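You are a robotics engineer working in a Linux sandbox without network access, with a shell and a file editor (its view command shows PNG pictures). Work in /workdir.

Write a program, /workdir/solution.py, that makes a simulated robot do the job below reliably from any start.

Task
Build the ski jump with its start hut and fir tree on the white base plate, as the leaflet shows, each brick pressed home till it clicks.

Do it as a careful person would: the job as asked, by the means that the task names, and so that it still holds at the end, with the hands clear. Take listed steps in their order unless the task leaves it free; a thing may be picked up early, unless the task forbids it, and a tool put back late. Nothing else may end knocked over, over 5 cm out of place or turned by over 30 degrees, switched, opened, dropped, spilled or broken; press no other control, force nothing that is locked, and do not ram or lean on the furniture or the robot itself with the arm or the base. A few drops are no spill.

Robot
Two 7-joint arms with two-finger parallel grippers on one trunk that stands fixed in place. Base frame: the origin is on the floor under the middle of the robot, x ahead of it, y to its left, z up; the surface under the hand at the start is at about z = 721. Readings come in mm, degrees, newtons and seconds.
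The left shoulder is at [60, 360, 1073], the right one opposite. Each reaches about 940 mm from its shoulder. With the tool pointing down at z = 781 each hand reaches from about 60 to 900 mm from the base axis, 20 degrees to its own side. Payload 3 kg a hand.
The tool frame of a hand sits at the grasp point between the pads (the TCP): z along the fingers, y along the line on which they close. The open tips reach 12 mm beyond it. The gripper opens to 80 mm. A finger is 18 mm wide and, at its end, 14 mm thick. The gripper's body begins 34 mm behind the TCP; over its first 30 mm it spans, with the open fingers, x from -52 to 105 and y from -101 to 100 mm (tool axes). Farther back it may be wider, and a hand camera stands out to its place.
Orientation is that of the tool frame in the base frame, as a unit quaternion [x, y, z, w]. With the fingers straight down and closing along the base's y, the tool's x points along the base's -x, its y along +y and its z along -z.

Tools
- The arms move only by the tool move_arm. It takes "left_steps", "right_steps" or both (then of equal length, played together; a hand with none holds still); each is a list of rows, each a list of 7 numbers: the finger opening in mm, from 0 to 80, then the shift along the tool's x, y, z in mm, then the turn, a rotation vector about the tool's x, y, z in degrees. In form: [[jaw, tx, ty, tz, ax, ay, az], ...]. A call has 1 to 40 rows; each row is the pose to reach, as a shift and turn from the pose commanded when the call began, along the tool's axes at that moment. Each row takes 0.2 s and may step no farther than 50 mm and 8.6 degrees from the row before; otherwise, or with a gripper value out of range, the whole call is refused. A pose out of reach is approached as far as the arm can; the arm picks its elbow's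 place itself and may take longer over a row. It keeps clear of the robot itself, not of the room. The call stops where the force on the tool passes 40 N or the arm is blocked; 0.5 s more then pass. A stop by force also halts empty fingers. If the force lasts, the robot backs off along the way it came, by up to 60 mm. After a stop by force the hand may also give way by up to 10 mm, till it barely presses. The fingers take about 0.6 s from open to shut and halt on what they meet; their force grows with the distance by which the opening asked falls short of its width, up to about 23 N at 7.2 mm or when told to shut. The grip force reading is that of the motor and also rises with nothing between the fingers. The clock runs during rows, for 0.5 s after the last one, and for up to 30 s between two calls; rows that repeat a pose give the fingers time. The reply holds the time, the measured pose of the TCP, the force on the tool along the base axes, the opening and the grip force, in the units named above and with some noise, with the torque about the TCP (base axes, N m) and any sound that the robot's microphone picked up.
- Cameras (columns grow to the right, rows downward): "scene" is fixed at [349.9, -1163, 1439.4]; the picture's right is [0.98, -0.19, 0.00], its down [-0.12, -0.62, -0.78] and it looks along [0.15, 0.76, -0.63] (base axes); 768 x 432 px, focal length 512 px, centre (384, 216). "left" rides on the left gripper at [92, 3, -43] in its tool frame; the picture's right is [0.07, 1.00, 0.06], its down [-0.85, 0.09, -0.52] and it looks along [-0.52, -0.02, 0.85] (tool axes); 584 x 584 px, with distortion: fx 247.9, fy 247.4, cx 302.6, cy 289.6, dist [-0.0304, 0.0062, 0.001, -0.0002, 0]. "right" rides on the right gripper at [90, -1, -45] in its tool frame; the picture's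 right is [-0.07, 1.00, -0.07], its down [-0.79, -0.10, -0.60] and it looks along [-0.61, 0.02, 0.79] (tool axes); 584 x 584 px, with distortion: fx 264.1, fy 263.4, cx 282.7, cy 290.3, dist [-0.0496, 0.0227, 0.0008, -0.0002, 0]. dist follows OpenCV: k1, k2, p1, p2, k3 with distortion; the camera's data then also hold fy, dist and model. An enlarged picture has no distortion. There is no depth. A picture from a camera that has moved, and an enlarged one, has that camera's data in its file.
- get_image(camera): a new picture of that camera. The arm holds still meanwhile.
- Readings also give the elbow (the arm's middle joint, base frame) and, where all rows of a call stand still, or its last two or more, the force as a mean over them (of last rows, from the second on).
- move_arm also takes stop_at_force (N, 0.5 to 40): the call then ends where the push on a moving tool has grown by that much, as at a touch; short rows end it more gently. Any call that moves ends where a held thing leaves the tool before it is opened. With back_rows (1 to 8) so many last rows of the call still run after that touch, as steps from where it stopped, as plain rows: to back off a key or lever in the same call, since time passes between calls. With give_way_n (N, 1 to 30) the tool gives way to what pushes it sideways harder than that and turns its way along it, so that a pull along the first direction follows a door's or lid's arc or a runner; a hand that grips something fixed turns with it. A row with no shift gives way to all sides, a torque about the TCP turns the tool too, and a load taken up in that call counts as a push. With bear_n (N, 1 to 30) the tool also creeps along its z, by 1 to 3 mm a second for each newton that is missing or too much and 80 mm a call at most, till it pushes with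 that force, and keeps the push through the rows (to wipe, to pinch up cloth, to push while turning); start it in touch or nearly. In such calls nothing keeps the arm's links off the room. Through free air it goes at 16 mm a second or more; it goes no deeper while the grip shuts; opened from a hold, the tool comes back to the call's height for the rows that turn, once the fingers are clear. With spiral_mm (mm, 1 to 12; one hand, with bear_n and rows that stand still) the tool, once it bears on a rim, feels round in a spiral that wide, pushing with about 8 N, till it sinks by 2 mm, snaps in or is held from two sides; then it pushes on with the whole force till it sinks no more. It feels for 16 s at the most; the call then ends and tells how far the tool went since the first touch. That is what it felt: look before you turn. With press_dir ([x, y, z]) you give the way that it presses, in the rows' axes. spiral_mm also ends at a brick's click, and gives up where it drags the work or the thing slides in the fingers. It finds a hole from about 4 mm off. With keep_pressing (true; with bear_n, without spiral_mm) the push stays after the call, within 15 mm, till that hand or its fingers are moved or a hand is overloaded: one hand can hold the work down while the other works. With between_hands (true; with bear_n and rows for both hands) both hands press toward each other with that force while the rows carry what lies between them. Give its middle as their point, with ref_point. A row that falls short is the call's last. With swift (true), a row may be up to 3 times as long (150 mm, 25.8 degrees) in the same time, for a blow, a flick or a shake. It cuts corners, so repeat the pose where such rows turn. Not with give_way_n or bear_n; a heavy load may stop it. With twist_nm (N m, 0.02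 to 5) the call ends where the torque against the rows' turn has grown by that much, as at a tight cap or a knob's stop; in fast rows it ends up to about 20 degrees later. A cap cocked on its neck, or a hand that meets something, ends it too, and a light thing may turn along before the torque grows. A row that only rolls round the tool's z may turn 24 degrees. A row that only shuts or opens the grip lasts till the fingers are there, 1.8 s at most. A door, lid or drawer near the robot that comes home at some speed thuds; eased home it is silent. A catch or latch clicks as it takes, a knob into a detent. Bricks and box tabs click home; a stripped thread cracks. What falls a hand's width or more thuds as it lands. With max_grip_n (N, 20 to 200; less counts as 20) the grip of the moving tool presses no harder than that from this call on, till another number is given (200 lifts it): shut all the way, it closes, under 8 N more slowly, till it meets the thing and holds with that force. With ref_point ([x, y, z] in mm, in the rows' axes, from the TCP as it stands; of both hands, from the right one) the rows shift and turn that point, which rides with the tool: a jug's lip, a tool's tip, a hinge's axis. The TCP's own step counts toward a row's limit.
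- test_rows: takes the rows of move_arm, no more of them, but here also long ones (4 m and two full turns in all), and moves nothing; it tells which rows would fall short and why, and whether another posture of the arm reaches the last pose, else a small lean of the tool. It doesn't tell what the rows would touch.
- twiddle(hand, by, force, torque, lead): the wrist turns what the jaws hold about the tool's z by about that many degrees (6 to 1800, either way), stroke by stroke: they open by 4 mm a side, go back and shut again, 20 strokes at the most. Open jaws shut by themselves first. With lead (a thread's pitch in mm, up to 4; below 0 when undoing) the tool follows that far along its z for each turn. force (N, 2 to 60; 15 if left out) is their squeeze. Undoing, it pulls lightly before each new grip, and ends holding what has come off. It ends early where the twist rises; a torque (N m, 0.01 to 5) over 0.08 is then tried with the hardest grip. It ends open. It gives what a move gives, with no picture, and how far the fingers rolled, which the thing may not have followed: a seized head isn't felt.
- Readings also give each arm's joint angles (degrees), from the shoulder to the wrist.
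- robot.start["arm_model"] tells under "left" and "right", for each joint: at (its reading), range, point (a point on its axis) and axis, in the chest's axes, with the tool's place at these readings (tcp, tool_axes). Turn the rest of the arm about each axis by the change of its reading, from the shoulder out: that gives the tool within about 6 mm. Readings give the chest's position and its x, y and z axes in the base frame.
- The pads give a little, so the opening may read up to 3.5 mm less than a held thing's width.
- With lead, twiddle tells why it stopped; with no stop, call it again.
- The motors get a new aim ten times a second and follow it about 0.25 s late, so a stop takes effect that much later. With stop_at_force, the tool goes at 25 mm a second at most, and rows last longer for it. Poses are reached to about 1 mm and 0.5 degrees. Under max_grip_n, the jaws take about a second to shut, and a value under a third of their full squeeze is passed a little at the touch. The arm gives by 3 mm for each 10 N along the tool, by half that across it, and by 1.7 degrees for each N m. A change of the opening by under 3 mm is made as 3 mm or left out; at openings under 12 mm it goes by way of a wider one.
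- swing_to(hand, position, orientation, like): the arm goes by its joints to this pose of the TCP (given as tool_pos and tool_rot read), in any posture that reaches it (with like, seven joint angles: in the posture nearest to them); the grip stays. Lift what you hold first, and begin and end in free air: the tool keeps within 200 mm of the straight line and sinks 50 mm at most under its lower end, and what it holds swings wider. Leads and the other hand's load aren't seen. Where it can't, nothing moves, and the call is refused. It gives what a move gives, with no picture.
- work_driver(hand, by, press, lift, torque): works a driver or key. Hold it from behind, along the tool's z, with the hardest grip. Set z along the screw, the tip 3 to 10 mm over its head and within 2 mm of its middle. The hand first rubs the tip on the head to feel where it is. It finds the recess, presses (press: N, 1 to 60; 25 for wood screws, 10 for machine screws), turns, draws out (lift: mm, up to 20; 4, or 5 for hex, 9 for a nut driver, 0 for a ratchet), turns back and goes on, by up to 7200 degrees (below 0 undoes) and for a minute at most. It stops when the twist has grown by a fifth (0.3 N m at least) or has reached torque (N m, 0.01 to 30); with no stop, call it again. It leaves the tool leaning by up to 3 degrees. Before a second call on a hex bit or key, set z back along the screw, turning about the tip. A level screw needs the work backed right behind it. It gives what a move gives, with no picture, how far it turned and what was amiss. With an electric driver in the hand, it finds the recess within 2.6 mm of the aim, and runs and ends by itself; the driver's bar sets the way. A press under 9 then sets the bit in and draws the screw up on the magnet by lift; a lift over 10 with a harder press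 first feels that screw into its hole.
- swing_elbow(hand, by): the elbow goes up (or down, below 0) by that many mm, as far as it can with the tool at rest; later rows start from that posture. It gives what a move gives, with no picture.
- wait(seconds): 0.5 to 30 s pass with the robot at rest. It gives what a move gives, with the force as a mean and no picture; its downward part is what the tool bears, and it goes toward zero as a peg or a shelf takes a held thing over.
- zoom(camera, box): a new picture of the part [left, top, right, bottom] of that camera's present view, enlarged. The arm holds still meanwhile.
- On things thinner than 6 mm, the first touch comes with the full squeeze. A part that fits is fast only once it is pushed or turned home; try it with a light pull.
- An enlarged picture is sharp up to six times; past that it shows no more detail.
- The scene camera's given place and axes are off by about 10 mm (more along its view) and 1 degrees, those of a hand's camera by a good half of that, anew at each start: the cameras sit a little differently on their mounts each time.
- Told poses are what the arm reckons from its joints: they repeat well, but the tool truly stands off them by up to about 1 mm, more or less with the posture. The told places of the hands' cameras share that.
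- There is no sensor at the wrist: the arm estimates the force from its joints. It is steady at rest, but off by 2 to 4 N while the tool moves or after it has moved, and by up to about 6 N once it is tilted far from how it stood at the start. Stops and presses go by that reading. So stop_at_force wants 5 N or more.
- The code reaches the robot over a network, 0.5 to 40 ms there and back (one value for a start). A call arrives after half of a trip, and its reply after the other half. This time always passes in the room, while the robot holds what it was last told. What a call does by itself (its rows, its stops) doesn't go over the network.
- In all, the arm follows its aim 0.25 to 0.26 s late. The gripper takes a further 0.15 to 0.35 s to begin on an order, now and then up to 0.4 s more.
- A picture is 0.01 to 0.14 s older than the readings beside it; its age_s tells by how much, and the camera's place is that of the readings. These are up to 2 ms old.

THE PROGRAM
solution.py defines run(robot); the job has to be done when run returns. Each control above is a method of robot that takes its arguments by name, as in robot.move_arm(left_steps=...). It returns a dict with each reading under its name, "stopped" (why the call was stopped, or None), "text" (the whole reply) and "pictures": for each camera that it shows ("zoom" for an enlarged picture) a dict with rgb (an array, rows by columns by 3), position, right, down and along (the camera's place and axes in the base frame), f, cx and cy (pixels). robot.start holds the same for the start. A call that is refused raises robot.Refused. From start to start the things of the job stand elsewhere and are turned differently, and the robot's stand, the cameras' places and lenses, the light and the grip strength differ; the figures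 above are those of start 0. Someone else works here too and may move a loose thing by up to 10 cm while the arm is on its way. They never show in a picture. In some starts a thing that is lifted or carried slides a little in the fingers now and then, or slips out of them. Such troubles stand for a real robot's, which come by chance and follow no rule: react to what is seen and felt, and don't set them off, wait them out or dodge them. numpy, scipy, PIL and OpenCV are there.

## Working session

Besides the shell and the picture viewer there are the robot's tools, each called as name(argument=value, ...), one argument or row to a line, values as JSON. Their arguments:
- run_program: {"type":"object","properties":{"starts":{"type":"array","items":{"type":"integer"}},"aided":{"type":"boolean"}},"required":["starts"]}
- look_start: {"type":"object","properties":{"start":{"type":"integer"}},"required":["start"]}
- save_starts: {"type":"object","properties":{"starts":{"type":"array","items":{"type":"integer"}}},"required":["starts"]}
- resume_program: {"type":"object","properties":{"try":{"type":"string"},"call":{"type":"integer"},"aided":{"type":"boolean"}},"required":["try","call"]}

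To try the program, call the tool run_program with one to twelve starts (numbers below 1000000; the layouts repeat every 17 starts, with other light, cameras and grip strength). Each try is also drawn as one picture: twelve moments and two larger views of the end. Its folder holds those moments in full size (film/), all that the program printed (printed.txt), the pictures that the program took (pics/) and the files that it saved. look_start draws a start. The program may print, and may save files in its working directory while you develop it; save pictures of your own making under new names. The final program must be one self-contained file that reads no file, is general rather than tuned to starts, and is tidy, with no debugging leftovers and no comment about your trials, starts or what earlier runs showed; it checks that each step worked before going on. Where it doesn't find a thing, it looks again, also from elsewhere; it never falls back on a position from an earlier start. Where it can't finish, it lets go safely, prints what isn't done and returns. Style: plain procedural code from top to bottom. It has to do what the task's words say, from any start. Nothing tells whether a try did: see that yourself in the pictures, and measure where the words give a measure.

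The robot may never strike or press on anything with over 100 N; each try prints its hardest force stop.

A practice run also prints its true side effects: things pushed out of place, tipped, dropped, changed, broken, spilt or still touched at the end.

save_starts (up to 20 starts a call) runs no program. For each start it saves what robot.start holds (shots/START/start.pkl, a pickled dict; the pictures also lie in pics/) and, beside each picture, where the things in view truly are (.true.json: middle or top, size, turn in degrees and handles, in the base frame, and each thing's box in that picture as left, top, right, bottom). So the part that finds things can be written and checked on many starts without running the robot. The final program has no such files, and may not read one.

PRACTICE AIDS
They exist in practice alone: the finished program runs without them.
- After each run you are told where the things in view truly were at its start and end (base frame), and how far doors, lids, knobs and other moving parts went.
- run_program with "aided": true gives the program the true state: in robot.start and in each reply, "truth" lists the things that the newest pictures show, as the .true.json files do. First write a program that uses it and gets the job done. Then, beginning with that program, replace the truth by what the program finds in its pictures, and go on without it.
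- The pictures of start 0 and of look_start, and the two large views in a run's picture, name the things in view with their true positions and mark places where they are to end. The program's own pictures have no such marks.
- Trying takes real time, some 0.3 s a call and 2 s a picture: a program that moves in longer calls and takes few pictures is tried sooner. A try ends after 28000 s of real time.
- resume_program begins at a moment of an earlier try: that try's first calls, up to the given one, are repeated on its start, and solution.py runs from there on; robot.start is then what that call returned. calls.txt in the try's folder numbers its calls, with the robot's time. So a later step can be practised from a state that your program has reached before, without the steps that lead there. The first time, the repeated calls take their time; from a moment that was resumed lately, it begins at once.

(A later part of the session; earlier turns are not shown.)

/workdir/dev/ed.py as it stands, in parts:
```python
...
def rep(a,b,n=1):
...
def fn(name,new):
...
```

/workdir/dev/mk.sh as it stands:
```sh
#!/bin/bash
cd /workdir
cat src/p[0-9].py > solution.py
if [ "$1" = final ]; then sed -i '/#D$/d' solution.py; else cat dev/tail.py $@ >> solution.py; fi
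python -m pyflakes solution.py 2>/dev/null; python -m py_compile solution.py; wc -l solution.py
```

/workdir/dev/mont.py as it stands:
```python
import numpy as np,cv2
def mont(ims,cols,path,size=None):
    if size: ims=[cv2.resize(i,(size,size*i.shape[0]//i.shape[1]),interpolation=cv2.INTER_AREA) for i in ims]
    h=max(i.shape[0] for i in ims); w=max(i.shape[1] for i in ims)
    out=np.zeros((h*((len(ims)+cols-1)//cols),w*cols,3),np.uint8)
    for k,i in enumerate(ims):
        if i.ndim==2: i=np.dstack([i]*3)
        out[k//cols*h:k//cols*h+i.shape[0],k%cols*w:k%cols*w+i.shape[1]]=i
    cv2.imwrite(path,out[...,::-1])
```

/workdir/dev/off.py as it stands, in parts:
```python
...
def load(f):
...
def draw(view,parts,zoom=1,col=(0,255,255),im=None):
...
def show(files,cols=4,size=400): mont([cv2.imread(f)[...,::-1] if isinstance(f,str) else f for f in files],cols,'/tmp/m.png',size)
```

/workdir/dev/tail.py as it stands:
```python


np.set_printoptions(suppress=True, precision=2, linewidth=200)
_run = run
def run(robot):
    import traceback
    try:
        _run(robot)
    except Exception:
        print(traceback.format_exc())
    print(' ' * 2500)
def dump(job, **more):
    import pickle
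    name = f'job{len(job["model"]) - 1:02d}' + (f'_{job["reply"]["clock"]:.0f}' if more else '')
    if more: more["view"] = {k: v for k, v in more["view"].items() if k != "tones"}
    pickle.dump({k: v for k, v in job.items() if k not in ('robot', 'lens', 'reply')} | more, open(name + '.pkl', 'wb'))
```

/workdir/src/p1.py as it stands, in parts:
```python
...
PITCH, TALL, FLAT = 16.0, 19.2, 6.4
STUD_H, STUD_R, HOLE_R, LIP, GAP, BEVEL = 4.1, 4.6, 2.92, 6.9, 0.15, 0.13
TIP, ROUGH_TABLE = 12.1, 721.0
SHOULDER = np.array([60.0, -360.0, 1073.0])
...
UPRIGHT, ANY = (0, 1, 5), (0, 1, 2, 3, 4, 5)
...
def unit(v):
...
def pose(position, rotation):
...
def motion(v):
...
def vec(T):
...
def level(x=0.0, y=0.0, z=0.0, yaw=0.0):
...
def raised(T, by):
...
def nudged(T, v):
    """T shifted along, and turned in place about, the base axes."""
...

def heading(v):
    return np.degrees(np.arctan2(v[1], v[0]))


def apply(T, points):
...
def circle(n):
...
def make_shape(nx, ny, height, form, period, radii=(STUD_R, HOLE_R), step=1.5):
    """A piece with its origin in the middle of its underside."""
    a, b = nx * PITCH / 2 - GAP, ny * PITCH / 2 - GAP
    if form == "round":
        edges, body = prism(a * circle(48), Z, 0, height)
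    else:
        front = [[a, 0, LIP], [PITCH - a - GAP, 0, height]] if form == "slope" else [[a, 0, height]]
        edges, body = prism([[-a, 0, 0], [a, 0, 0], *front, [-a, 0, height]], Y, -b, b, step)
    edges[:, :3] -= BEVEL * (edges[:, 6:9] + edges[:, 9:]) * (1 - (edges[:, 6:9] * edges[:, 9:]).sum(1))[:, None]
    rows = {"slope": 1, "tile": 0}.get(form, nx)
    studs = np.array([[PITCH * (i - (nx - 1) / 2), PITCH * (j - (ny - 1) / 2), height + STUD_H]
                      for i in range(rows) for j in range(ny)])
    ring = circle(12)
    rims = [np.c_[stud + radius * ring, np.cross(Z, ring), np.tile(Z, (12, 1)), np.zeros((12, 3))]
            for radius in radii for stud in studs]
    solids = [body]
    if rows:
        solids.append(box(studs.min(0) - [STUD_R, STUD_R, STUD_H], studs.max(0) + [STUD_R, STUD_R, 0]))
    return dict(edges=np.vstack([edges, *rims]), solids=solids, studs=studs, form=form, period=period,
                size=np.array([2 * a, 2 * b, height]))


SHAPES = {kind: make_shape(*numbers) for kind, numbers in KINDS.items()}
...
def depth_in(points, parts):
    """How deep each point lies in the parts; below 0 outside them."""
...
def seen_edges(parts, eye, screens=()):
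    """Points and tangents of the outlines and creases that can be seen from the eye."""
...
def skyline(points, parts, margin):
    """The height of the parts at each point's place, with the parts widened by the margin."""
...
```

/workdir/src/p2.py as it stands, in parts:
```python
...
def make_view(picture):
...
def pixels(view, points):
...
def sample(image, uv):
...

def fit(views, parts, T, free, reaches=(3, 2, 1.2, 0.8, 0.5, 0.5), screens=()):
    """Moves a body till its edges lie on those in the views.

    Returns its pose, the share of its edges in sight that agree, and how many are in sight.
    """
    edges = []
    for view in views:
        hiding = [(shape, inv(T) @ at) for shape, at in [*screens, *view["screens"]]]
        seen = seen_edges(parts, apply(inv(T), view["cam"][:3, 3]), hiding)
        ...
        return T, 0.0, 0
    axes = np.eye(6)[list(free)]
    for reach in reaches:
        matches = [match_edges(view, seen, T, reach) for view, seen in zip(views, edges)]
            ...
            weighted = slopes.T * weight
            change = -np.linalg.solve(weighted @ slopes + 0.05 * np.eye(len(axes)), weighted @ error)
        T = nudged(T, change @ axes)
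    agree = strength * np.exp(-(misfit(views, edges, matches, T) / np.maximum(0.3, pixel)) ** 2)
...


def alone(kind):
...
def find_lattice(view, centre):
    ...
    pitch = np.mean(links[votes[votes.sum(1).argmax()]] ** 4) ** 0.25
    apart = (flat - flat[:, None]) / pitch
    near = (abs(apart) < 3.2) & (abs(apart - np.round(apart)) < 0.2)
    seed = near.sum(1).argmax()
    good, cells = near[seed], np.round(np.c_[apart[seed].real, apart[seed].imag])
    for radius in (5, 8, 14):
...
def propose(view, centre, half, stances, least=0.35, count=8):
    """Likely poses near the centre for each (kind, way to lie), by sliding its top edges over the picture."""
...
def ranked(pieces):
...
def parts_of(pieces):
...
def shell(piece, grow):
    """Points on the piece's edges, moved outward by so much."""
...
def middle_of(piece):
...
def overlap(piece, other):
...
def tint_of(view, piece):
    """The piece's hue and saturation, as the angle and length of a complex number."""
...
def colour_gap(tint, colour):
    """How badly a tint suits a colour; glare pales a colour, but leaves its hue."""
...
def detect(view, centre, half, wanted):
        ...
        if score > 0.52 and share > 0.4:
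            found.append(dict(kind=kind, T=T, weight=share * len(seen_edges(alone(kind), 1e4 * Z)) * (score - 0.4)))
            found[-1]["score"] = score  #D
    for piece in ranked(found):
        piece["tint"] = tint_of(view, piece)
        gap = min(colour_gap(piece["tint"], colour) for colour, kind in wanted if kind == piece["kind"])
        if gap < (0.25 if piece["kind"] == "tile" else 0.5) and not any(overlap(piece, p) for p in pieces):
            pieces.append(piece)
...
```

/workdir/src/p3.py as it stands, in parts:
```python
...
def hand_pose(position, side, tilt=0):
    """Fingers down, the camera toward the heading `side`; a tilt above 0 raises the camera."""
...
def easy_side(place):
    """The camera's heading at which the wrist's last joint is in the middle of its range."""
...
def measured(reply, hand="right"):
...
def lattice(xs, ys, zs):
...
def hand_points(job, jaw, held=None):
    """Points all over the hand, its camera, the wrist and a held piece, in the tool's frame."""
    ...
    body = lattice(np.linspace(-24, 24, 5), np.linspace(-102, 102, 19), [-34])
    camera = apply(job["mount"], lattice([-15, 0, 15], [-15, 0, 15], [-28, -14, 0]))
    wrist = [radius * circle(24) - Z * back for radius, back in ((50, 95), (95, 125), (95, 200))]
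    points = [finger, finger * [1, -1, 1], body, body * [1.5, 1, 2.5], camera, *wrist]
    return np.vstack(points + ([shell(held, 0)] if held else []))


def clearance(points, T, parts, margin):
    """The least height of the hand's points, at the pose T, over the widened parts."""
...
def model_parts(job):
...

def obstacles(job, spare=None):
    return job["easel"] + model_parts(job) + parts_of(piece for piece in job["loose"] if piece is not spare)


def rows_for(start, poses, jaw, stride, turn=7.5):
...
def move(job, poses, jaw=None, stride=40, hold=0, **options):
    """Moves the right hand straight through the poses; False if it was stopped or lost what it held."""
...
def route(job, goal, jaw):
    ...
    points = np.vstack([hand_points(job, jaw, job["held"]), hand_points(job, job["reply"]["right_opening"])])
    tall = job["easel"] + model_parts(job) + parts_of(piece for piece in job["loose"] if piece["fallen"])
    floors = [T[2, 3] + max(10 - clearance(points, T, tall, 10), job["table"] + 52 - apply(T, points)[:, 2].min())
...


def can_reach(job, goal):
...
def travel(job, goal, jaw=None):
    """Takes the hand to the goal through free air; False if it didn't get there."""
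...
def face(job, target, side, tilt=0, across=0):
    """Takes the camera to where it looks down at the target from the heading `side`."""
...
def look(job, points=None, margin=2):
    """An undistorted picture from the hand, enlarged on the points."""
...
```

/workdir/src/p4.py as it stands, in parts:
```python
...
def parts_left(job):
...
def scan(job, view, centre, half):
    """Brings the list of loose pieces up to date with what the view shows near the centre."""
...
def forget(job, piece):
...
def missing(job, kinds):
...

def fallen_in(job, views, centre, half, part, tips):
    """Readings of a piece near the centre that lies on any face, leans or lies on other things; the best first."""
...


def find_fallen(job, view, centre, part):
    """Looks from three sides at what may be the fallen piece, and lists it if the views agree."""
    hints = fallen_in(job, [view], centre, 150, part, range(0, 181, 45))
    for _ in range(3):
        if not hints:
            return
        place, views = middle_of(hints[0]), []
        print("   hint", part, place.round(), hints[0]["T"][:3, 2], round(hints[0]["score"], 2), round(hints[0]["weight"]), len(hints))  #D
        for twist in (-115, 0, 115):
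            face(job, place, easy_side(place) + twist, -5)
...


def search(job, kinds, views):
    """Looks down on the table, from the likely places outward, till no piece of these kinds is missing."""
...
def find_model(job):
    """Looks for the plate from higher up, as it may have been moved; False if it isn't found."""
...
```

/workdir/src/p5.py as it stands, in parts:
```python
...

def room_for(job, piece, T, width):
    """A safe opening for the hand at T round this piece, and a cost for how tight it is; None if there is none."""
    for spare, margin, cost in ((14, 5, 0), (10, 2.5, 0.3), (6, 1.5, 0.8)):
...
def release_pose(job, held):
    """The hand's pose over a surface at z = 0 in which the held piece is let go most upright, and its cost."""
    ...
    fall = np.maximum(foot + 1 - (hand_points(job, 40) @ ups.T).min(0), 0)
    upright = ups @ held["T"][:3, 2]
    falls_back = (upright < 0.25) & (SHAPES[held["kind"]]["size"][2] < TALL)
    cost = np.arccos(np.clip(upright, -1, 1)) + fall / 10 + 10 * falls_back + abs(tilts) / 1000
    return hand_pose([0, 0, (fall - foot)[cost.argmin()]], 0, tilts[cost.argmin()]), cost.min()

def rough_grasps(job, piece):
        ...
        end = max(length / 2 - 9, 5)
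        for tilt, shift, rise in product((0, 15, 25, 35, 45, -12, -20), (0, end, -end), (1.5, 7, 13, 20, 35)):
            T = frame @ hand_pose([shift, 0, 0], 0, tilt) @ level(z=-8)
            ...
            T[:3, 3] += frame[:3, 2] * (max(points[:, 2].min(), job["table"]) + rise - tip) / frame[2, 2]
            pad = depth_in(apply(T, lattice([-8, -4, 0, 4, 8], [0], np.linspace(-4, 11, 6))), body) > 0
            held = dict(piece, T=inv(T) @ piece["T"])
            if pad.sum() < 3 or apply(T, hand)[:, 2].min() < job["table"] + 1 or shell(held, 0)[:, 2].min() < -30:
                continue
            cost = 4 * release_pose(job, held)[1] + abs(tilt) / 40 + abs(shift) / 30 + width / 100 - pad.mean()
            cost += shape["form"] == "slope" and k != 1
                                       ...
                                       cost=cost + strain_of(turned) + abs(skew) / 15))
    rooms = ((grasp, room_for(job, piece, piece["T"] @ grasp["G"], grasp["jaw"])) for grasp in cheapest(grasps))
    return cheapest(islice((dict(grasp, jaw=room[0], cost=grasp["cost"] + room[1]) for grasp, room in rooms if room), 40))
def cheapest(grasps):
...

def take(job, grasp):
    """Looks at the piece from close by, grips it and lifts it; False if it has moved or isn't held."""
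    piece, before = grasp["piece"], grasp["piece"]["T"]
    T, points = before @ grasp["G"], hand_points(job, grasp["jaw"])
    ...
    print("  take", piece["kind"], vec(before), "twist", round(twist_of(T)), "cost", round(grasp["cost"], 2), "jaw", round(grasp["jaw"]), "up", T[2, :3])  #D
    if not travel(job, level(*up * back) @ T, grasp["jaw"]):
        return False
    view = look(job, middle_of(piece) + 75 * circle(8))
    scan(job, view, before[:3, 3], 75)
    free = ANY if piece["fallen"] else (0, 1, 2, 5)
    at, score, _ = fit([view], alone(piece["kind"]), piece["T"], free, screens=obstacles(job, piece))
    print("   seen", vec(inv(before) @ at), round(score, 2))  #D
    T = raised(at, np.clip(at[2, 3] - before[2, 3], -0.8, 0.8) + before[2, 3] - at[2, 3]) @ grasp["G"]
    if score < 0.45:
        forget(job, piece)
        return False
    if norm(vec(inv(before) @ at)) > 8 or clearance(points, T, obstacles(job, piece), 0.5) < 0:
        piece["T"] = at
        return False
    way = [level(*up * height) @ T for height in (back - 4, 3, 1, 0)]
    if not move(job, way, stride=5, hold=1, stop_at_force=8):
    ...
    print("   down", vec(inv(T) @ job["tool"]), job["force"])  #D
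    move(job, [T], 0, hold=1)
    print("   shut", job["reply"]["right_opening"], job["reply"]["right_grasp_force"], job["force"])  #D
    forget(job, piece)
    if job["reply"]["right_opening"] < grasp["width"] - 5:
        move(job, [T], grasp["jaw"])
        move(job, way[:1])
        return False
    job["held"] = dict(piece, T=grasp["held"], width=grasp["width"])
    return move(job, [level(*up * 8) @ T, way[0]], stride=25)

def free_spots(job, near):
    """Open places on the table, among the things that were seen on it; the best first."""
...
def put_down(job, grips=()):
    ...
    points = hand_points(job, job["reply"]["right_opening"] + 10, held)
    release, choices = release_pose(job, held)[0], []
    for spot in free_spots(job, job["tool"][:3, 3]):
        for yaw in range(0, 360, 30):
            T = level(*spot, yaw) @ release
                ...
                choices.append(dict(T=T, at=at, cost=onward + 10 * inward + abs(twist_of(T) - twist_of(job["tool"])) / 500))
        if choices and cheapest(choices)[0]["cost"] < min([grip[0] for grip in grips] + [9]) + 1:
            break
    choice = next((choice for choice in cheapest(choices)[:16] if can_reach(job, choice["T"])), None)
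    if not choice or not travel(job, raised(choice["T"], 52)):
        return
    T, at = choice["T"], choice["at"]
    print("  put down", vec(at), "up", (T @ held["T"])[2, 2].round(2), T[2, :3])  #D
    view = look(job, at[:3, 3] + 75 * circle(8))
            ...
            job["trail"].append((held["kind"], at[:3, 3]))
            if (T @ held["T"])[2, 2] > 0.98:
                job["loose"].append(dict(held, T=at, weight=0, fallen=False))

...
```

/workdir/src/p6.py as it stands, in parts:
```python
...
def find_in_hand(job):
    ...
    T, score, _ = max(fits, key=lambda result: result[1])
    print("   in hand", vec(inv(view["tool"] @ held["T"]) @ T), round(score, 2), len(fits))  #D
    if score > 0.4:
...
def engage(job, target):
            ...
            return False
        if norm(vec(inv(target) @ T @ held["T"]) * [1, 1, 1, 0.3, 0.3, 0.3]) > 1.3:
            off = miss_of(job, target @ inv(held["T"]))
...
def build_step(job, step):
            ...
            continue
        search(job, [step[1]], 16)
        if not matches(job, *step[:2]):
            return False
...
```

View /tmp/m.png

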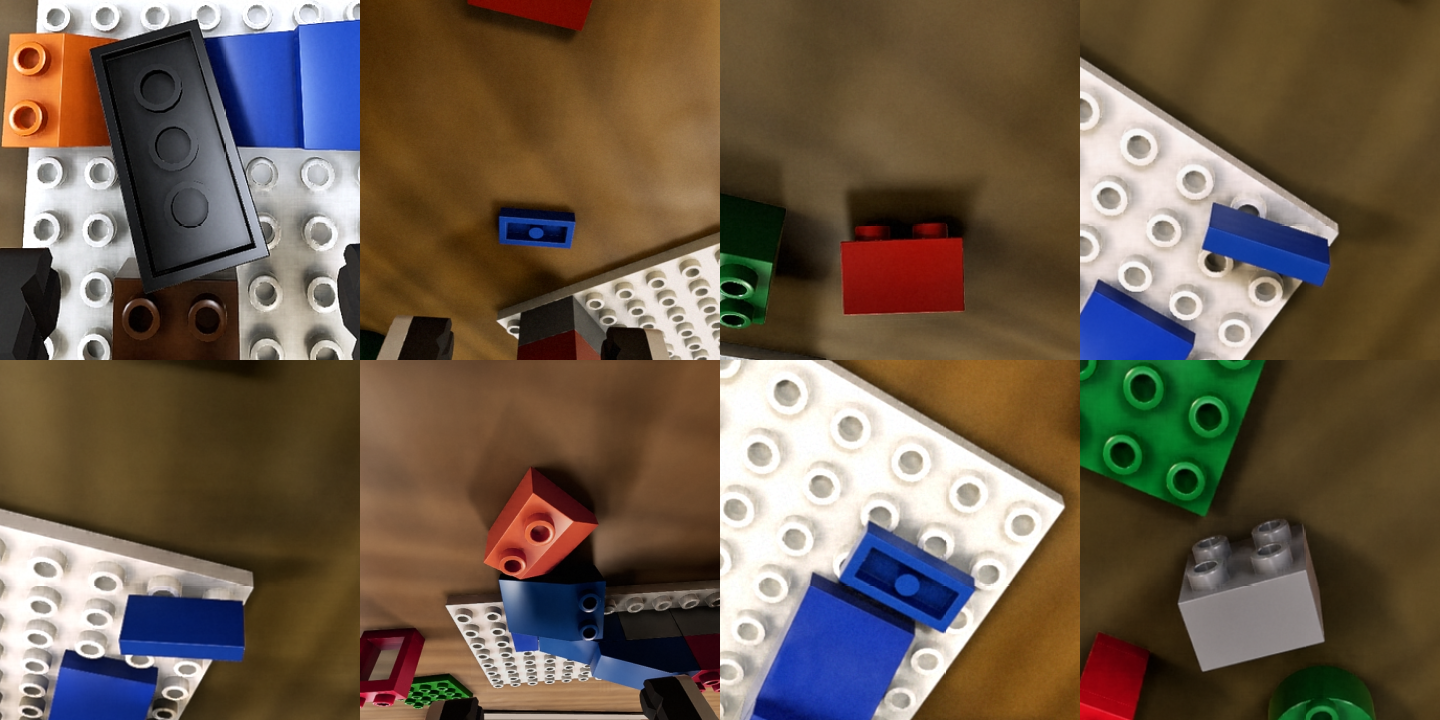

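```bash
cd /workdir; cat > /tmp/side.py <<'EOF'

def build(job):
    import pickle
    left = measured(job["reply"], "left")
    park = [raised(left, max(0, SHOULDER[2] - left[2, 3])), hand_pose([400, -SHOULDER[1], SHOULDER[2]], 180)]
    job["robot"].move_arm(left_steps=rows_for(left, park, 80, 45))
    scene = make_view(job["robot"].start["pictures"]["scene"])
    p = np.array([450, -720, 1080.])
    y = unit(p + 60 * Z - scene["cam"][:3, 3])
    x = unit(np.cross(y, -Z))
    T = pose(p, np.c_[x, y, np.cross(x, y)])
    move(job, [T], 40, hold=3)
    uv = pixels(scene, apply(job["tool"], -90 * Z))
    r = job["robot"].zoom(camera="scene", box=[uv[0] - 213, uv[1] - 120, uv[0] + 213, uv[1] + 120])
    pickle.dump((r["pictures"]["zoom"], job["tool"], job["mount"]), open("side.pkl", "wb"))
    raise SystemError
EOF
dev/mk.sh /tmp/side.py
```

```text
1363 solution.py
```

run_program(
  starts=[0],
  aided=true,
)

```text
start 0: the program ran to its end; ended at 7 s after 3 calls; force stops 0; side effects: none; picture: runs/020_start0/film.png
truly, at the start (base frame, mm): white base plate middle [567.0, -448.0, 727.0], turned 130.0 degrees; grey two-by-four brick middle [541.0, -629.0, 733.0], turned 136.0 degrees; grey two-by-two brick middle [401.0, -418.0, 733.0], turned 82.0 degrees; blue two-by-three sloped brick middle [388.0, -249.0, 733.0], turned -58.0 degrees; red two-by-four brick middle [648.0, -668.0, 733.0], turned -125.0 degrees; blue two-by-three sloped brick middle [702.0, -613.0, 733.0], turned 59.0 degrees; grey two-by-two brick middle [586.0, -704.0, 733.0], turned 142.0 degrees; blue two-by-three sloped brick middle [782.0, -771.0, 733.0], turned -55.0 degrees; blue one-by-two building tile middle [349.0, -337.0, 724.0], turned -86.0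 degrees; orange two-by-two sloped brick middle [519.0, -551.0, 733.0], turned 93.0 degrees; yellow three-by-four building plate middle [796.0, -636.0, 727.0], turned 25.0 degrees; red one-by-two window frame middle [641.0, -577.0, 743.0], turned -51.0 degrees; red one-by-two window frame middle [435.0, -138.0, 743.0], turned 139.0 degrees; black two-by-four building plate middle [282.0, -148.0, 727.0], turned -54.0 degrees; brown two-by-two brick middle [484.0, -265.0, 733.0], turned -61.0 degrees; red two-by-two sloped brick middle [527.0, -307.0, 733.0], turned 92.0 degrees
truly, at the end (base frame, mm): white base plate middle [567.0, -448.0, 727.0], turned 130.0 degrees; grey two-by-four brick middle [541.0, -629.0, 733.0], turned 136.0 degrees; grey two-by-two brick middle [401.0, -418.0, 733.0], turned 82.0 degrees; blue two-by-three sloped brick middle [388.0, -249.0, 733.0], turned -58.0 degrees; red two-by-four brick middle [648.0, -668.0, 733.0], turned -125.0 degrees; blue two-by-three sloped brick middle [702.0, -613.0, 733.0], turned 59.0 degrees; grey two-by-two brick middle [586.0, -704.0, 733.0], turned 142.0 degrees; blue two-by-three sloped brick middle [782.0, -771.0, 733.0], turned -55.0 degrees; blue one-by-two building tile middle [349.0, -337.0, 724.0], turned -86.0 degrees; orange two-by-two sloped brick middle [519.0, -551.0, 733.0], turned 93.0 degrees; yellow three-by-four building plate middle [796.0, -636.0, 727.0], turned 25.0 degrees; red one-by-two window frame middle [641.0, -577.0, 743.0], turned -51.0 degrees; red one-by-two window frame middle [435.0, -138.0, 743.0], turned 139.0 degrees; black two-by-four building plate middle [282.0, -148.0, 727.0], turned -54.0 degrees; brown two-by-two brick middle [484.0, -265.0, 733.0], turned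 -61.0 degrees; red two-by-two sloped brick middle [527.0, -307.0, 733.0], turned 92.0 degrees
```

```bash
cd /workdir; cat > /tmp/a.py <<'EOF'
exec(open('/workdir/dev/off.py').read())
pic,tool,mount=pickle.load(open('/workdir/runs/020_start0/side.pkl','rb'))
v=make_view(pic)
xs=np.arange(-160,160,.33); zs=np.arange(-230,40,.33)
g=np.dstack([*np.meshgrid(xs,zs)]); P=np.dstack([g[...,0],0*g[...,0],g[...,1]])
im=np.ascontiguousarray(sample(v['rgb'],pixels(v,apply(tool,P))))
for k in range(-150,151,50):
    cv2.line(im,(int((k+160)/.33),0),(int((k+160)/.33),2000),(255,255,0),1)
for k in range(-200,1,50):
    cv2.line(im,(0,int((k+230)/.33)),(2000,int((k+230)/.33)),(255,255,0),1)
for p in hand_points(dict(mount=mount),40): cv2.circle(im,(int((p[0]+160)/.33),int((p[2]+230)/.33)),3,(255,0,0),-1)
cv2.imwrite('/tmp/m.png',im[...,::-1])
EOF
python /tmp/a.py
```

```text
(no output)
```

View /tmp/m.png

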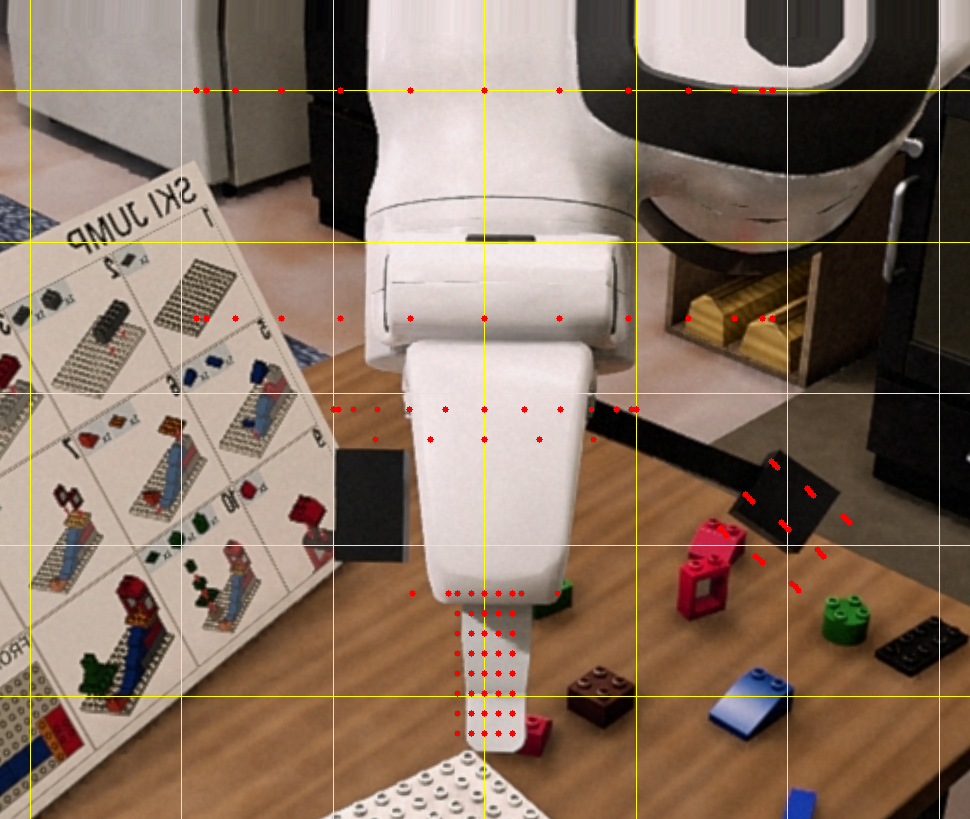

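```bash
cd /workdir; cat > /tmp/e.py <<'EOF'
exec(open('/workdir/dev/ed.py').read())
rep("STUD_H, STUD_R, HOLE_R, LIP, GAP, BEVEL = 4.1, 4.6, 2.92, 6.9, 0.15, 0.13","STUD_H, STUD_R, HOLE_R, LIP, WALL, GAP, BEVEL = 4.1, 4.6, 2.92, 6.9, 2.9, 0.15, 0.13")
rep('''    solids = [body]
''','''    hollow = edges[edges[:, [8, 11]].min(1) < -0.9]
    hollow = np.c_[hollow[:, :3] * [1 - WALL / a, 1 - WALL / b, 0], hollow[:, 3:6], np.tile(np.r_[-Z, 0 * Z], (len(hollow), 1))]
    solids = [body]
''')
rep("np.vstack([edges, *rims])","np.vstack([edges, hollow, *rims])")
rep('''def fit(views, parts, T, free, reaches=(3, 2, 1.2, 0.8, 0.5, 0.5), screens=()):
    """Moves a body till its edges lie on those in the views.
''','''def fit(views, parts, T, free, reaches=(3, 2, 1.2, 0.8, 0.5, 0.5), screens=(), trust=0):
    """Moves a body till its edges lie on those in the views; the given pose counts as `trust` edge samples.
''')
rep('''    axes = np.eye(6)[list(free)]
''','''    axes, drift = np.eye(6)[list(free)], np.zeros(len(free))
''')
rep('''            change = -np.linalg.solve(weighted @ slopes + 0.05 * np.eye(len(axes)), weighted @ error)
        T = nudged(T, change @ axes)''','''            change = -np.linalg.solve(weighted @ slopes + (trust + 0.05) * np.eye(len(axes)), weighted @ error + trust * drift)
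        T, drift = nudged(T, change @ axes), drift + change''')
rep('''            found.append(dict(kind=kind, T=T, weight=share * len(seen_edges(alone(kind), 1e4 * Z)) * (score - 0.4)))
            found[-1]["score"] = score  #D
''','''            weight = share * len(seen_edges(alone(kind), 1e4 * Z)) * (score - 0.4)
            found.append(dict(kind=kind, T=T, score=score, weight=weight))
''')
rep('''        if gap < (0.25 if piece["kind"] == "tile" else 0.5) and not any(overlap(piece, p) for p in pieces):''',
'''        allowed = min(0.25 if piece["kind"] == "tile" else 0.5, 1.5 * piece["score"] - 0.72)
        if gap < allowed and not any(overlap(piece, other) for other in pieces):''')
rep('''    camera = apply(job["mount"], lattice([-15, 0, 15], [-15, 0, 15], [-28, -14, 0]))''','''    camera = apply(job["mount"], lattice([-15, 0, 15], [-15, 0, 15], [-35, -20, -5]))
    back = lattice([-53, -38], [-30, -10, 10, 30], [-48, -66, -85])''')
rep('''[radius * circle(24) - Z * back for radius, back in''','''[radius * circle(24) - Z * height for radius, height in''')
rep("camera, *wrist]","camera, back, *wrist]")
fn("room_for",'''
def room_for(job, piece, T, width, span):
    """A safe opening for the hand at T round this piece, and a cost for how tight it is; None if there is none."""
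    things = obstacles(job, piece)
    if clearance(hand_points(job, width), T, things, 1) > 0.5:
        for spare, margin, cost in ((14, 5, 0), (10, 2.5, 0.3), (6, 1.5, 0.8)):
            if span + spare <= 80 and clearance(hand_points(job, span + spare), T, things, margin) > margin / 2:
                return span + spare, cost
    return None
''')
rep("room_for(job, piece, T, width)\n","room_for(job, piece, T, width, width)\n")
rep('''piece["T"] @ grasp["G"], grasp["jaw"])) for grasp in cheapest(grasps))''','''piece["T"] @ grasp["G"], grasp["width"], grasp["jaw"]))
             for grasp in cheapest(grasps))''')
rep('''            pad = depth_in(apply(T, lattice([-8, -4, 0, 4, 8], [0], np.linspace(-4, 11, 6))), body) > 0
''','''            pads = [lattice([-8, -4, 0, 4, 8], [y], np.linspace(-4, 11, 6)) for y in (width / 2 - 1, 1 - width / 2)]
            touch = min((depth_in(apply(T, pad), body) > 0).mean() for pad in pads)
''')
rep("if pad.sum() < 3 or","if touch < 0.09 or")
rep(" - pad.mean()"," - touch")
rep("(0, 15, 25, 35, 45, -12, -20)","(0, 15, 25, 35, 45, -12, -20, -27)")
rep('''    upright = ups @ held["T"][:3, 2]
    falls_back = (upright < 0.25) & (SHAPES[held["kind"]]["size"][2] < TALL)
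    cost = np.arccos(np.clip(upright, -1, 1)) + fall / 10 + 10 * falls_back + abs(tilts) / 1000
''','''    lean = np.degrees(np.arccos(np.clip(ups @ held["T"][:3, 2], -1, 1)))
    size = SHAPES[held["kind"]]["size"]
    tipping = heading([size[abs(held["T"][1, :2]).argmin()], size[2]])
    falls_back = lean > (83 + tipping if tipping > 15 else 75)
    cost = lean / 57 + fall / 10 + 10 * falls_back + abs(tilts) / 1000
''')
rep('''    release, choices = release_pose(job, held)[0], []
    for spot in free_spots(job, job["tool"][:3, 3]):
''','''    release, best = release_pose(job, held)[0], dict(cost=np.inf)
    for spot in free_spots(job, job["tool"][:3, 3]):
        choices = []
''')
rep('''        if choices and cheapest(choices)[0]["cost"] < min([grip[0] for grip in grips] + [9]) + 1:
            break
    choice = next((choice for choice in cheapest(choices)[:16] if can_reach(job, choice["T"])), None)
    if not choice or not travel(job, raised(choice["T"], 52)):
        return
    T, at = choice["T"], choice["at"]
''','''        best = next((way for way in cheapest(choices) if way["cost"] < best["cost"] and can_reach(job, way["T"])), best)
        if best["cost"] < min([grip[0] for grip in grips] + [9]) + 1:
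            break
    if "T" not in best or not travel(job, raised(best["T"], 52)):
        print("   no put down", best)  #D
        return
    T, at = best["T"], best["at"]
''')
rep('dict(held, T=at, weight=0, fallen=False)','dict(held, T=at, fallen=False)')
rep('if (T @ held["T"])[2, 2] > 0.98:','if (T @ held["T"])[2, 2] > 0.96:')
fn("rests",'''
def sunk_in(piece, parts, slack):
    points = shell(piece, 0)
    return (depth_in(points + unit(middle_of(piece) - points) * min(slack, 8), parts) > 0).mean() > slack / 30


def rests(job, piece, slack):
    """Whether the piece touches the table or other things, within the slack, and isn't sunk in the model."""
    points = shell(piece, 0)
    under = job["table"] - points[:, 2].min()
    touches = max(under, depth_in(points, obstacles(job)).max()) > -slack
    return under < slack and touches and not sunk_in(piece, fixtures(job), slack)
''')
rep('''def obstacles(job, spare=None):
    return job["easel"] + model_parts(job) + parts_of(''','''def fixtures(job):
    return job["easel"] + model_parts(job)


def obstacles(job, spare=None):
    return fixtures(job) + parts_of(''')
rep('tall = job["easel"] + model_parts(job) + ','tall = fixtures(job) + ')
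fn("fallen_in",'''
def fallen_in(job, views, centre, half, part, tips, hints=()):
    """Readings of a piece near the centre that lies on any face, leans or lies on other things; the best first."""
    colour, kind = part
    shape, centre, found = SHAPES[kind], np.r_[centre[:2], job["table"]], []
    top = max(skyline(centre[None], model_parts(job), half)[0] - job["table"], TALL)
    turns = [motion([0, 0, 0, tip, 0, 0]) @ level(z=-shape["size"][2] / 2, yaw=yaw)
             for tip in tips for yaw in range(0, shape["period"] if tip % 180 else 1, 90)]
    stances = [(kind, raised(T, height - apply(T, shape["edges"][:, :3])[:, 2].min()))
               for T in turns for height in np.arange(2, top + 10, 16)]
    for view in views:
        guesses = (guess for guess in propose(view, centre, half, stances, 0.25, 2 + half // 25)
                   if colour_gap(tint_of(view, guess), colour) < 0.25 and rests(job, guess, 14))
        for guess in [*hints, *islice(guesses, 25 + half // 3)]:
            T = fit([view], alone(kind), guess["T"], ANY, (3, 2, 1.2), fixtures(job), trust=0.05)[0]
            T, score, n = fit(views, alone(kind), T, ANY, (5, 3, 2, 1.2, 0.8, 0.6), fixtures(job))
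            piece = dict(kind=kind, T=T, score=score, weight=n * (score - 0.4) / len(views), fallen=True)
            piece["tints"] = [tint_of(view, piece)]
            if score > 0.45 and colour_gap(piece["tints"][0], colour) < 0.25 and rests(job, piece, 9 / len(views)):
                if all(piece["weight"] > 1.3 * other["weight"] for other in rivals_of(job, piece)):
                    found.append(piece)
    return ranked(found)


def rivals_of(job, piece):
    return [other for other in job["loose"] if sunk_in(piece, parts_of([other]), 3) or sunk_in(other, parts_of([piece]), 3)]


def examine(job, hint, part):
    """Looks from three sides at what may be a fallen piece, and lists it if the views agree."""
    place, views = middle_of(hint), []
    for twist in (-115, 0, 115):
        face(job, place, easy_side(place) + twist, -5)
        views.append(look(job, place + 75 * circle(8)))
    dump(job, views=views, hint=hint, part=part)  #D
    found = fallen_in(job, views, place, 30, part, range(0, 181, 30), [hint])
    if found: print("   fallen", middle_of(found[0]).round(), found[0]["T"][:3, 2], round(found[0]["score"], 2), round(found[0]["weight"]))  #D
    if not found or found[0]["score"] < 0.5:
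        return False
    for other in rivals_of(job, found[0]):
        forget(job, other)
    job["loose"].append(found[0])
    return True
''')
fn("find_fallen",'''
def find_fallen(job, view, centre, part):
    hints = fallen_in(job, [view], centre, 150, part, range(0, 181, 45))
    for _ in range(3):
        if hints: print("   hint", part, middle_of(hints[0]).round(), hints[0]["T"][:3, 2], round(hints[0]["score"], 2), round(hints[0]["weight"]), len(hints))  #D
        if not hints or examine(job, hints[0], part):
            return
        hints = [hint for hint in hints if norm(middle_of(hint) - middle_of(hints[0])) > 25]
''')
rep('''        search(job, [step[1]], 16)
''','''        if missing(job, [step[1]]):
            find_model(job)
            search(job, [step[1]], 16)
''')
rep('''def take(job, grasp):
    """Looks at the piece from close by, grips it and lifts it; False if it has moved or isn't held."""
''','''def look_closely(job, piece):
    """Measures the piece under the hand anew; False if it is gone or doesn't lie on the face that was thought."""
    kind, before = piece["kind"], piece["T"]
    view = look(job, middle_of(piece) + 75 * circle(8))
    scan(job, view, before[:3, 3], 75)
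    free = ANY if piece["fallen"] else (0, 1, 2, 5)
    at, score, _ = fit([view], alone(kind), piece["T"], free, screens=obstacles(job, piece), trust=0.7)
    overturned = at @ motion([0, 0, SHAPES[kind]["size"][2], 180, 0, 0])
    doubt = fit([view], alone(kind), overturned, UPRIGHT, [0.6], obstacles(job, piece))[1]
    print("   seen", vec(inv(before) @ at), round(score, 2), round(doubt, 2))  #D
    if score > (0.45 if piece["fallen"] else max(0.62, doubt)):
        piece["T"] = at
        return True
    forget(job, piece)
    if score > 0.45:
        colour = min((c for c, k in parts_left(job) if k == kind), key=lambda c: colour_gap(np.mean(piece["tints"]), c), default="")
        examine(job, piece, (colour, kind))
    return False


def take(job, grasp):
    """Grips the piece and lifts it; False if it has moved or isn't held."""
''')
rep('''    if not travel(job, level(*up * back) @ T, grasp["jaw"]):
        return False
    view = look(job, middle_of(piece) + 75 * circle(8))
    scan(job, view, before[:3, 3], 75)
    free = ANY if piece["fallen"] else (0, 1, 2, 5)
    at, score, _ = fit([view], alone(piece["kind"]), piece["T"], free, screens=obstacles(job, piece))
    print("   seen", vec(inv(before) @ at), round(score, 2))  #D
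    T = raised(at, np.clip(at[2, 3] - before[2, 3], -0.8, 0.8) + before[2, 3] - at[2, 3]) @ grasp["G"]
    if score < 0.45:
        forget(job, piece)
        return False
    if norm(vec(inv(before) @ at)) > 8 or clearance(points, T, obstacles(job, piece), 0.5) < 0:
        piece["T"] = at
        return False
''','''    if not travel(job, level(*up * back) @ T, grasp["jaw"]) or not look_closely(job, piece):
        return False
    T = piece["T"] @ grasp["G"]
    if norm(vec(inv(before) @ piece["T"])) > 8 or clearance(points, T, obstacles(job, piece), 0.5) < 0:
        return False
''')
rep('''    move(job, [T], 0, hold=1)
    print("   shut"''','''    shut = move(job, [T], 0, hold=1)
    print("   shut"''')
rep('''    if job["reply"]["right_opening"] < grasp["width"] - 5:
        move(job, [T], grasp["jaw"])
        move(job, way[:1])
        return False
    job["held"] = dict(piece, T=grasp["held"], width=grasp["width"])
''','''    if not shut or abs(job["reply"]["right_opening"] - grasp["width"]) > 5:
        move(job, [job["aim"]], grasp["jaw"], hold=1)
        move(job, way[:1], stride=15)
        return False
    short = vec(inv(job["tool"]) @ T)
    job["held"] = dict(piece, T=level(short[0], 0, short[2]) @ grasp["held"], width=grasp["width"])
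''')
rep('''    print("   in hand"''','''    if held["kind"] == "tile" and apart(T, view["tool"] @ held["T"]) < 3.5:
        print("   free", vec(inv(view["tool"] @ held["T"]) @ T), round(score, 2))  #D
        T, score, _ = fit([view], alone("tile"), view["tool"] @ held["T"], ANY, (2, 1.2, 0.8, 0.5, 0.4), trust=1)
    print("   in hand"''')
rep('''def heading(v)''','''def apart(T, other):
    """About how far the corners of a piece move from one pose to the other."""
    return norm(vec(inv(T) @ other) * [1, 1, 1, 0.3, 0.3, 0.3])


def heading(v)''')
rep('norm(vec(inv(target) @ T @ held["T"]) * [1, 1, 1, 0.3, 0.3, 0.3]) > 1.3','apart(target, T @ held["T"]) > 1.3')
rep("    apart = (flat - flat[:, None]) / pitch\n    near = (abs(apart) < 3.2) & (abs(apart - np.round(apart)) < 0.2)","    steps = (flat - flat[:, None]) / pitch\n    near = (abs(steps) < 3.2) & (abs(steps - np.round(steps)) < 0.2)")
rep("apart[seed].real, apart[seed].imag","steps[seed].real, steps[seed].imag")
EOF
python /tmp/e.py
python - <<'EOF'
s=open('/workdir/dev/tail.py').read()
s=s.replace('''    if more: more["view"] = {k: v for k, v in more["view"].items() if k != "tones"}
''','''    slim = lambda view: {k: v for k, v in view.items() if k != "tones"}
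    if "view" in more: more["views"] = [more.pop("view")]
    if more: more["views"] = [slim(v) for v in more["views"]]
''')
open('/workdir/dev/tail.py','w').write(s)
EOF
cat >> dev/off.py <<'EOF'
def case(f):
    job=pickle.load(open(f,'rb'))
    job['views']=[dict(v,tones=make_view(v)['tones']) for v in job.get('views') or [job['view']]]
    return job
EOF
cat > /tmp/a.py <<'EOF'
exec(open('/workdir/dev/off.py').read())
fs=sorted(glob.glob('/workdir/runs/019_start[245]/job*_*.pkl'))
fs=[f for f in fs if 'start5/job05' not in f]+[f for f in fs if 'start5/job05' in f][:3]
for f in fs:
    job=case(f); t=time.time()
    h=fallen_in(job,job['views'],job['spot'],150,job['part'],range(0,181,45))
    print(f[-20:],job['part'][1],f'{time.time()-t:.0f}s',[(middle_of(p).round().tolist(),p['T'][2,2].round(2).item(),round(p['score'],2),round(p['weight'])) for p in h[:2]])
EOF
python /tmp/a.py
```

```text
start2/job04_248.pkl 2x2 brick 1s [([427.0, -300.0, 740.0], -0.08, 0.55, 25), ([427.0, -300.0, 740.0], -0.08, 0.55, 24)]
start2/job04_284.pkl 2x2 brick 1s [([425.0, -299.0, 737.0], -0.07, 0.56, 25)]
start2/job06_413.pkl tile 1s [([610.0, -494.0, 742.0], 0.01, 0.62, 33), ([615.0, -496.0, 735.0], 0.21, 0.75, 30)]
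start4/job13_503.pkl 2x4 plate 5s [([679.0, -366.0, 748.0], -1.0, 0.86, 116), ([681.0, -367.0, 744.0], -0.82, 0.75, 70)]
start4/job15_626.pkl 2x2 slope 6s [([483.0, -348.0, 731.0], -0.76, 0.87, 101), ([483.0, -348.0, 732.0], -0.76, 0.81, 87)]
start4/job17_774.pkl 2x2 brick 3s [([661.0, -382.0, 746.0], 0.98, 0.78, 69), ([660.0, -382.0, 747.0], 0.98, 0.78, 68)]
start5/job02_156.pkl 2x4 brick 3s [([562.0, -393.0, 763.0], 1.0, 0.83, 137), ([562.0, -393.0, 763.0], 1.0, 0.83, 137)]
start5/job06_812.pkl tile 2s [([622.0, -512.0, 740.0], -1.0, 0.84, 54), ([620.0, -510.0, 748.0], -0.85, 0.7, 37)]
start5/job05_363.pkl 2x3 slope 4s [([523.0, -480.0, 759.0], -0.72, 0.63, 36), ([529.0, -487.0, 735.0], 0.94, 0.63, 36)]
start5/job05_407.pkl 2x3 slope 3s [([564.0, -447.0, 779.0], 0.82, 0.54, 19), ([518.0, -483.0, 739.0], -0.7, 0.54, 17)]
start5/job05_432.pkl 2x3 slope 2s [([527.0, -484.0, 731.0], -0.71, 0.57, 30), ([532.0, -495.0, 741.0], 0.99, 0.54, 22)]
```

```bash
cd /workdir; cat >> dev/off.py <<'EOF'
def patch(v,p,r=45,zoom=4):
    im=draw(v,parts_of([p]),zoom); u=((pixels(v,middle_of(p))+.5)*zoom).astype(int)
    R=int(r*zoom*v['f']/norm(middle_of(p)-v['cam'][:3,3]))
    im=np.pad(im,((R,R),(R,R),(0,0))); u=np.clip(u,0,584*zoom)
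    return cv2.resize(im[u[1]:u[1]+2*R,u[0]:u[0]+2*R],(400,400),interpolation=cv2.INTER_AREA)
EOF
cat > /tmp/a.py <<'EOF'
exec(open('/workdir/dev/off.py').read())
ims=[]
for f in ['start2/job04_248','start5/job05_363','start5/job05_432','start4/job13_503']:
    job=case(f'/workdir/runs/019_{f}.pkl')
    h=fallen_in(job,job['views'],job['spot'],150,job['part'],range(0,181,45))
    ims.append(patch(job['views'][0],h[0]))
show(ims,4,380)
EOF
python /tmp/a.py
```

```text
(no output)
```

View /tmp/m.png

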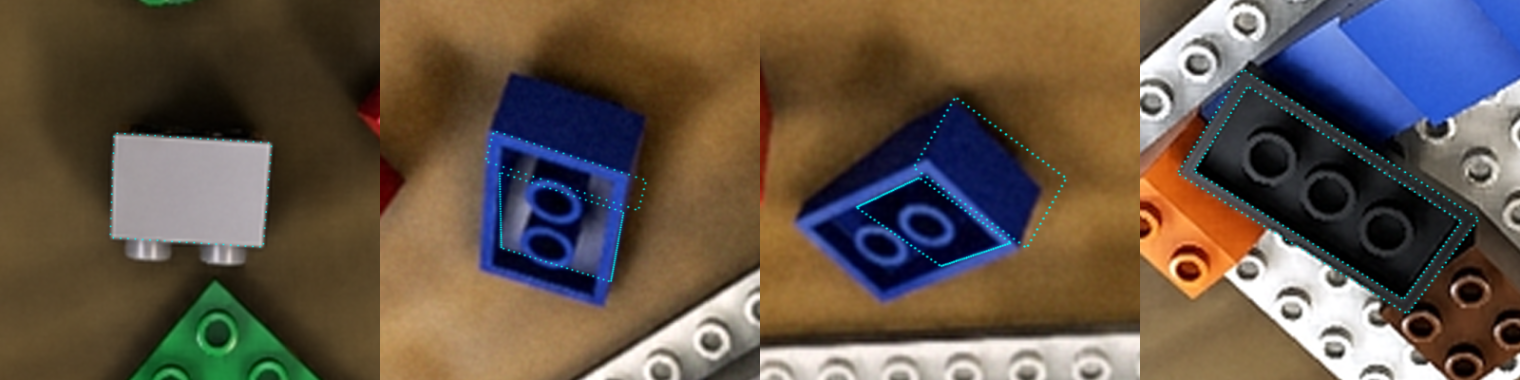

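```bash
cd /workdir; cat > /tmp/e.py <<'EOF'
exec(open('/workdir/dev/ed.py').read())
rep('''    hollow = np.c_[hollow[:, :3] * [1 - WALL / a, 1 - WALL / b, 0], hollow[:, 3:6], np.tile(np.r_[-Z, 0 * Z], (len(hollow), 1))]
''','''    hollow[:, :3], hollow[:, 6:] = hollow[:, :3] * [1 - WALL / a, 1 - WALL / b, 0] + 0.08 * Z, np.r_[-Z, 0 * Z]
''')
EOF
python /tmp/e.py; cat > /tmp/a.py <<'EOF'
exec(open('/workdir/dev/off.py').read())
fs=sorted(glob.glob('/workdir/runs/019_start[245]/job*_*.pkl'))
fs=[f for f in fs if 'start5/job05' not in f]+[f for f in fs if 'start5/job05' in f][:3]
for f in fs:
  job=case(f); print(f[-20:],job['part'][1],end=' ')
  for st in (30,15):
    t=time.time()
    h=fallen_in(job,job['views'],job['spot'],150,job['part'],range(0,181,st))
    print(f'{time.time()-t:.0f}s',[(middle_of(p).round().tolist(),p['T'][2,2].round(2).item(),round(p['score'],2),round(p['weight'])) for p in h[:1]],end=' ')
  print()
EOF
python /tmp/a.py
```

```text
start2/job04_248.pkl 2x2 brick 1s [([669.0, -411.0, 742.0], -0.52, 0.66, 27)] 2s [([427.0, -300.0, 737.0], 0.12, 0.85, 74)] 
start2/job04_284.pkl 2x2 brick 1s [([425.0, -299.0, 738.0], -0.07, 0.56, 25)] 2s [([426.0, -300.0, 736.0], -0.08, 0.54, 31)] 
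start2/job06_413.pkl tile 2s [([610.0, -494.0, 742.0], 0.01, 0.61, 33)] 3s [([610.0, -494.0, 742.0], 0.01, 0.61, 33)] 
start4/job13_503.pkl 2x4 plate 7s [([679.0, -366.0, 749.0], -1.0, 0.86, 116)] 12s [([679.0, -366.0, 748.0], -1.0, 0.84, 126)] 
start4/job15_626.pkl 2x2 slope 8s [([483.0, -348.0, 731.0], -0.76, 0.87, 101)] 15s [([483.0, -348.0, 731.0], -0.76, 0.87, 101)] 
start4/job17_774.pkl 2x2 brick 3s [([661.0, -382.0, 746.0], 0.98, 0.78, 69)] 6s [([660.0, -382.0, 747.0], 0.98, 0.8, 91)] 
start5/job02_156.pkl 2x4 brick 3s [([562.0, -393.0, 763.0], 1.0, 0.83, 137)] 5s [([561.0, -393.0, 765.0], 1.0, 0.8, 142)] 
start5/job06_812.pkl tile 2s [([622.0, -512.0, 740.0], -1.0, 0.83, 53)] 3s [([624.0, -513.0, 735.0], -1.0, 0.83, 53)] 
start5/job05_363.pkl 2x3 slope 6s [([533.0, -489.0, 733.0], -0.9, 0.8, 103)] 10s [([533.0, -489.0, 733.0], -0.9, 0.8, 103)] 
start5/job05_407.pkl 2x3 slope 5s [([527.0, -487.0, 741.0], -0.9, 0.79, 41)] 9s [([527.0, -487.0, 741.0], -0.9, 0.79, 41)] 
start5/job05_432.pkl 2x3 slope 3s [([534.0, -490.0, 732.0], -0.9, 0.76, 93)] 5s [([535.0, -489.0, 730.0], -0.9, 0.76, 95)] 
```

```bash
cd /workdir; cat > /tmp/e.py <<'EOF'
exec(open('/workdir/dev/ed.py').read())
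rep("place, 30, part, range(0, 181, 30)","place, 30, part, range(0, 181, 15)")
rep("part, range(0, 181, 45)","part, range(0, 181, 30)")
EOF
python /tmp/e.py; dev/mk.sh dev/stress.py
```

```text
1426 solution.py
```

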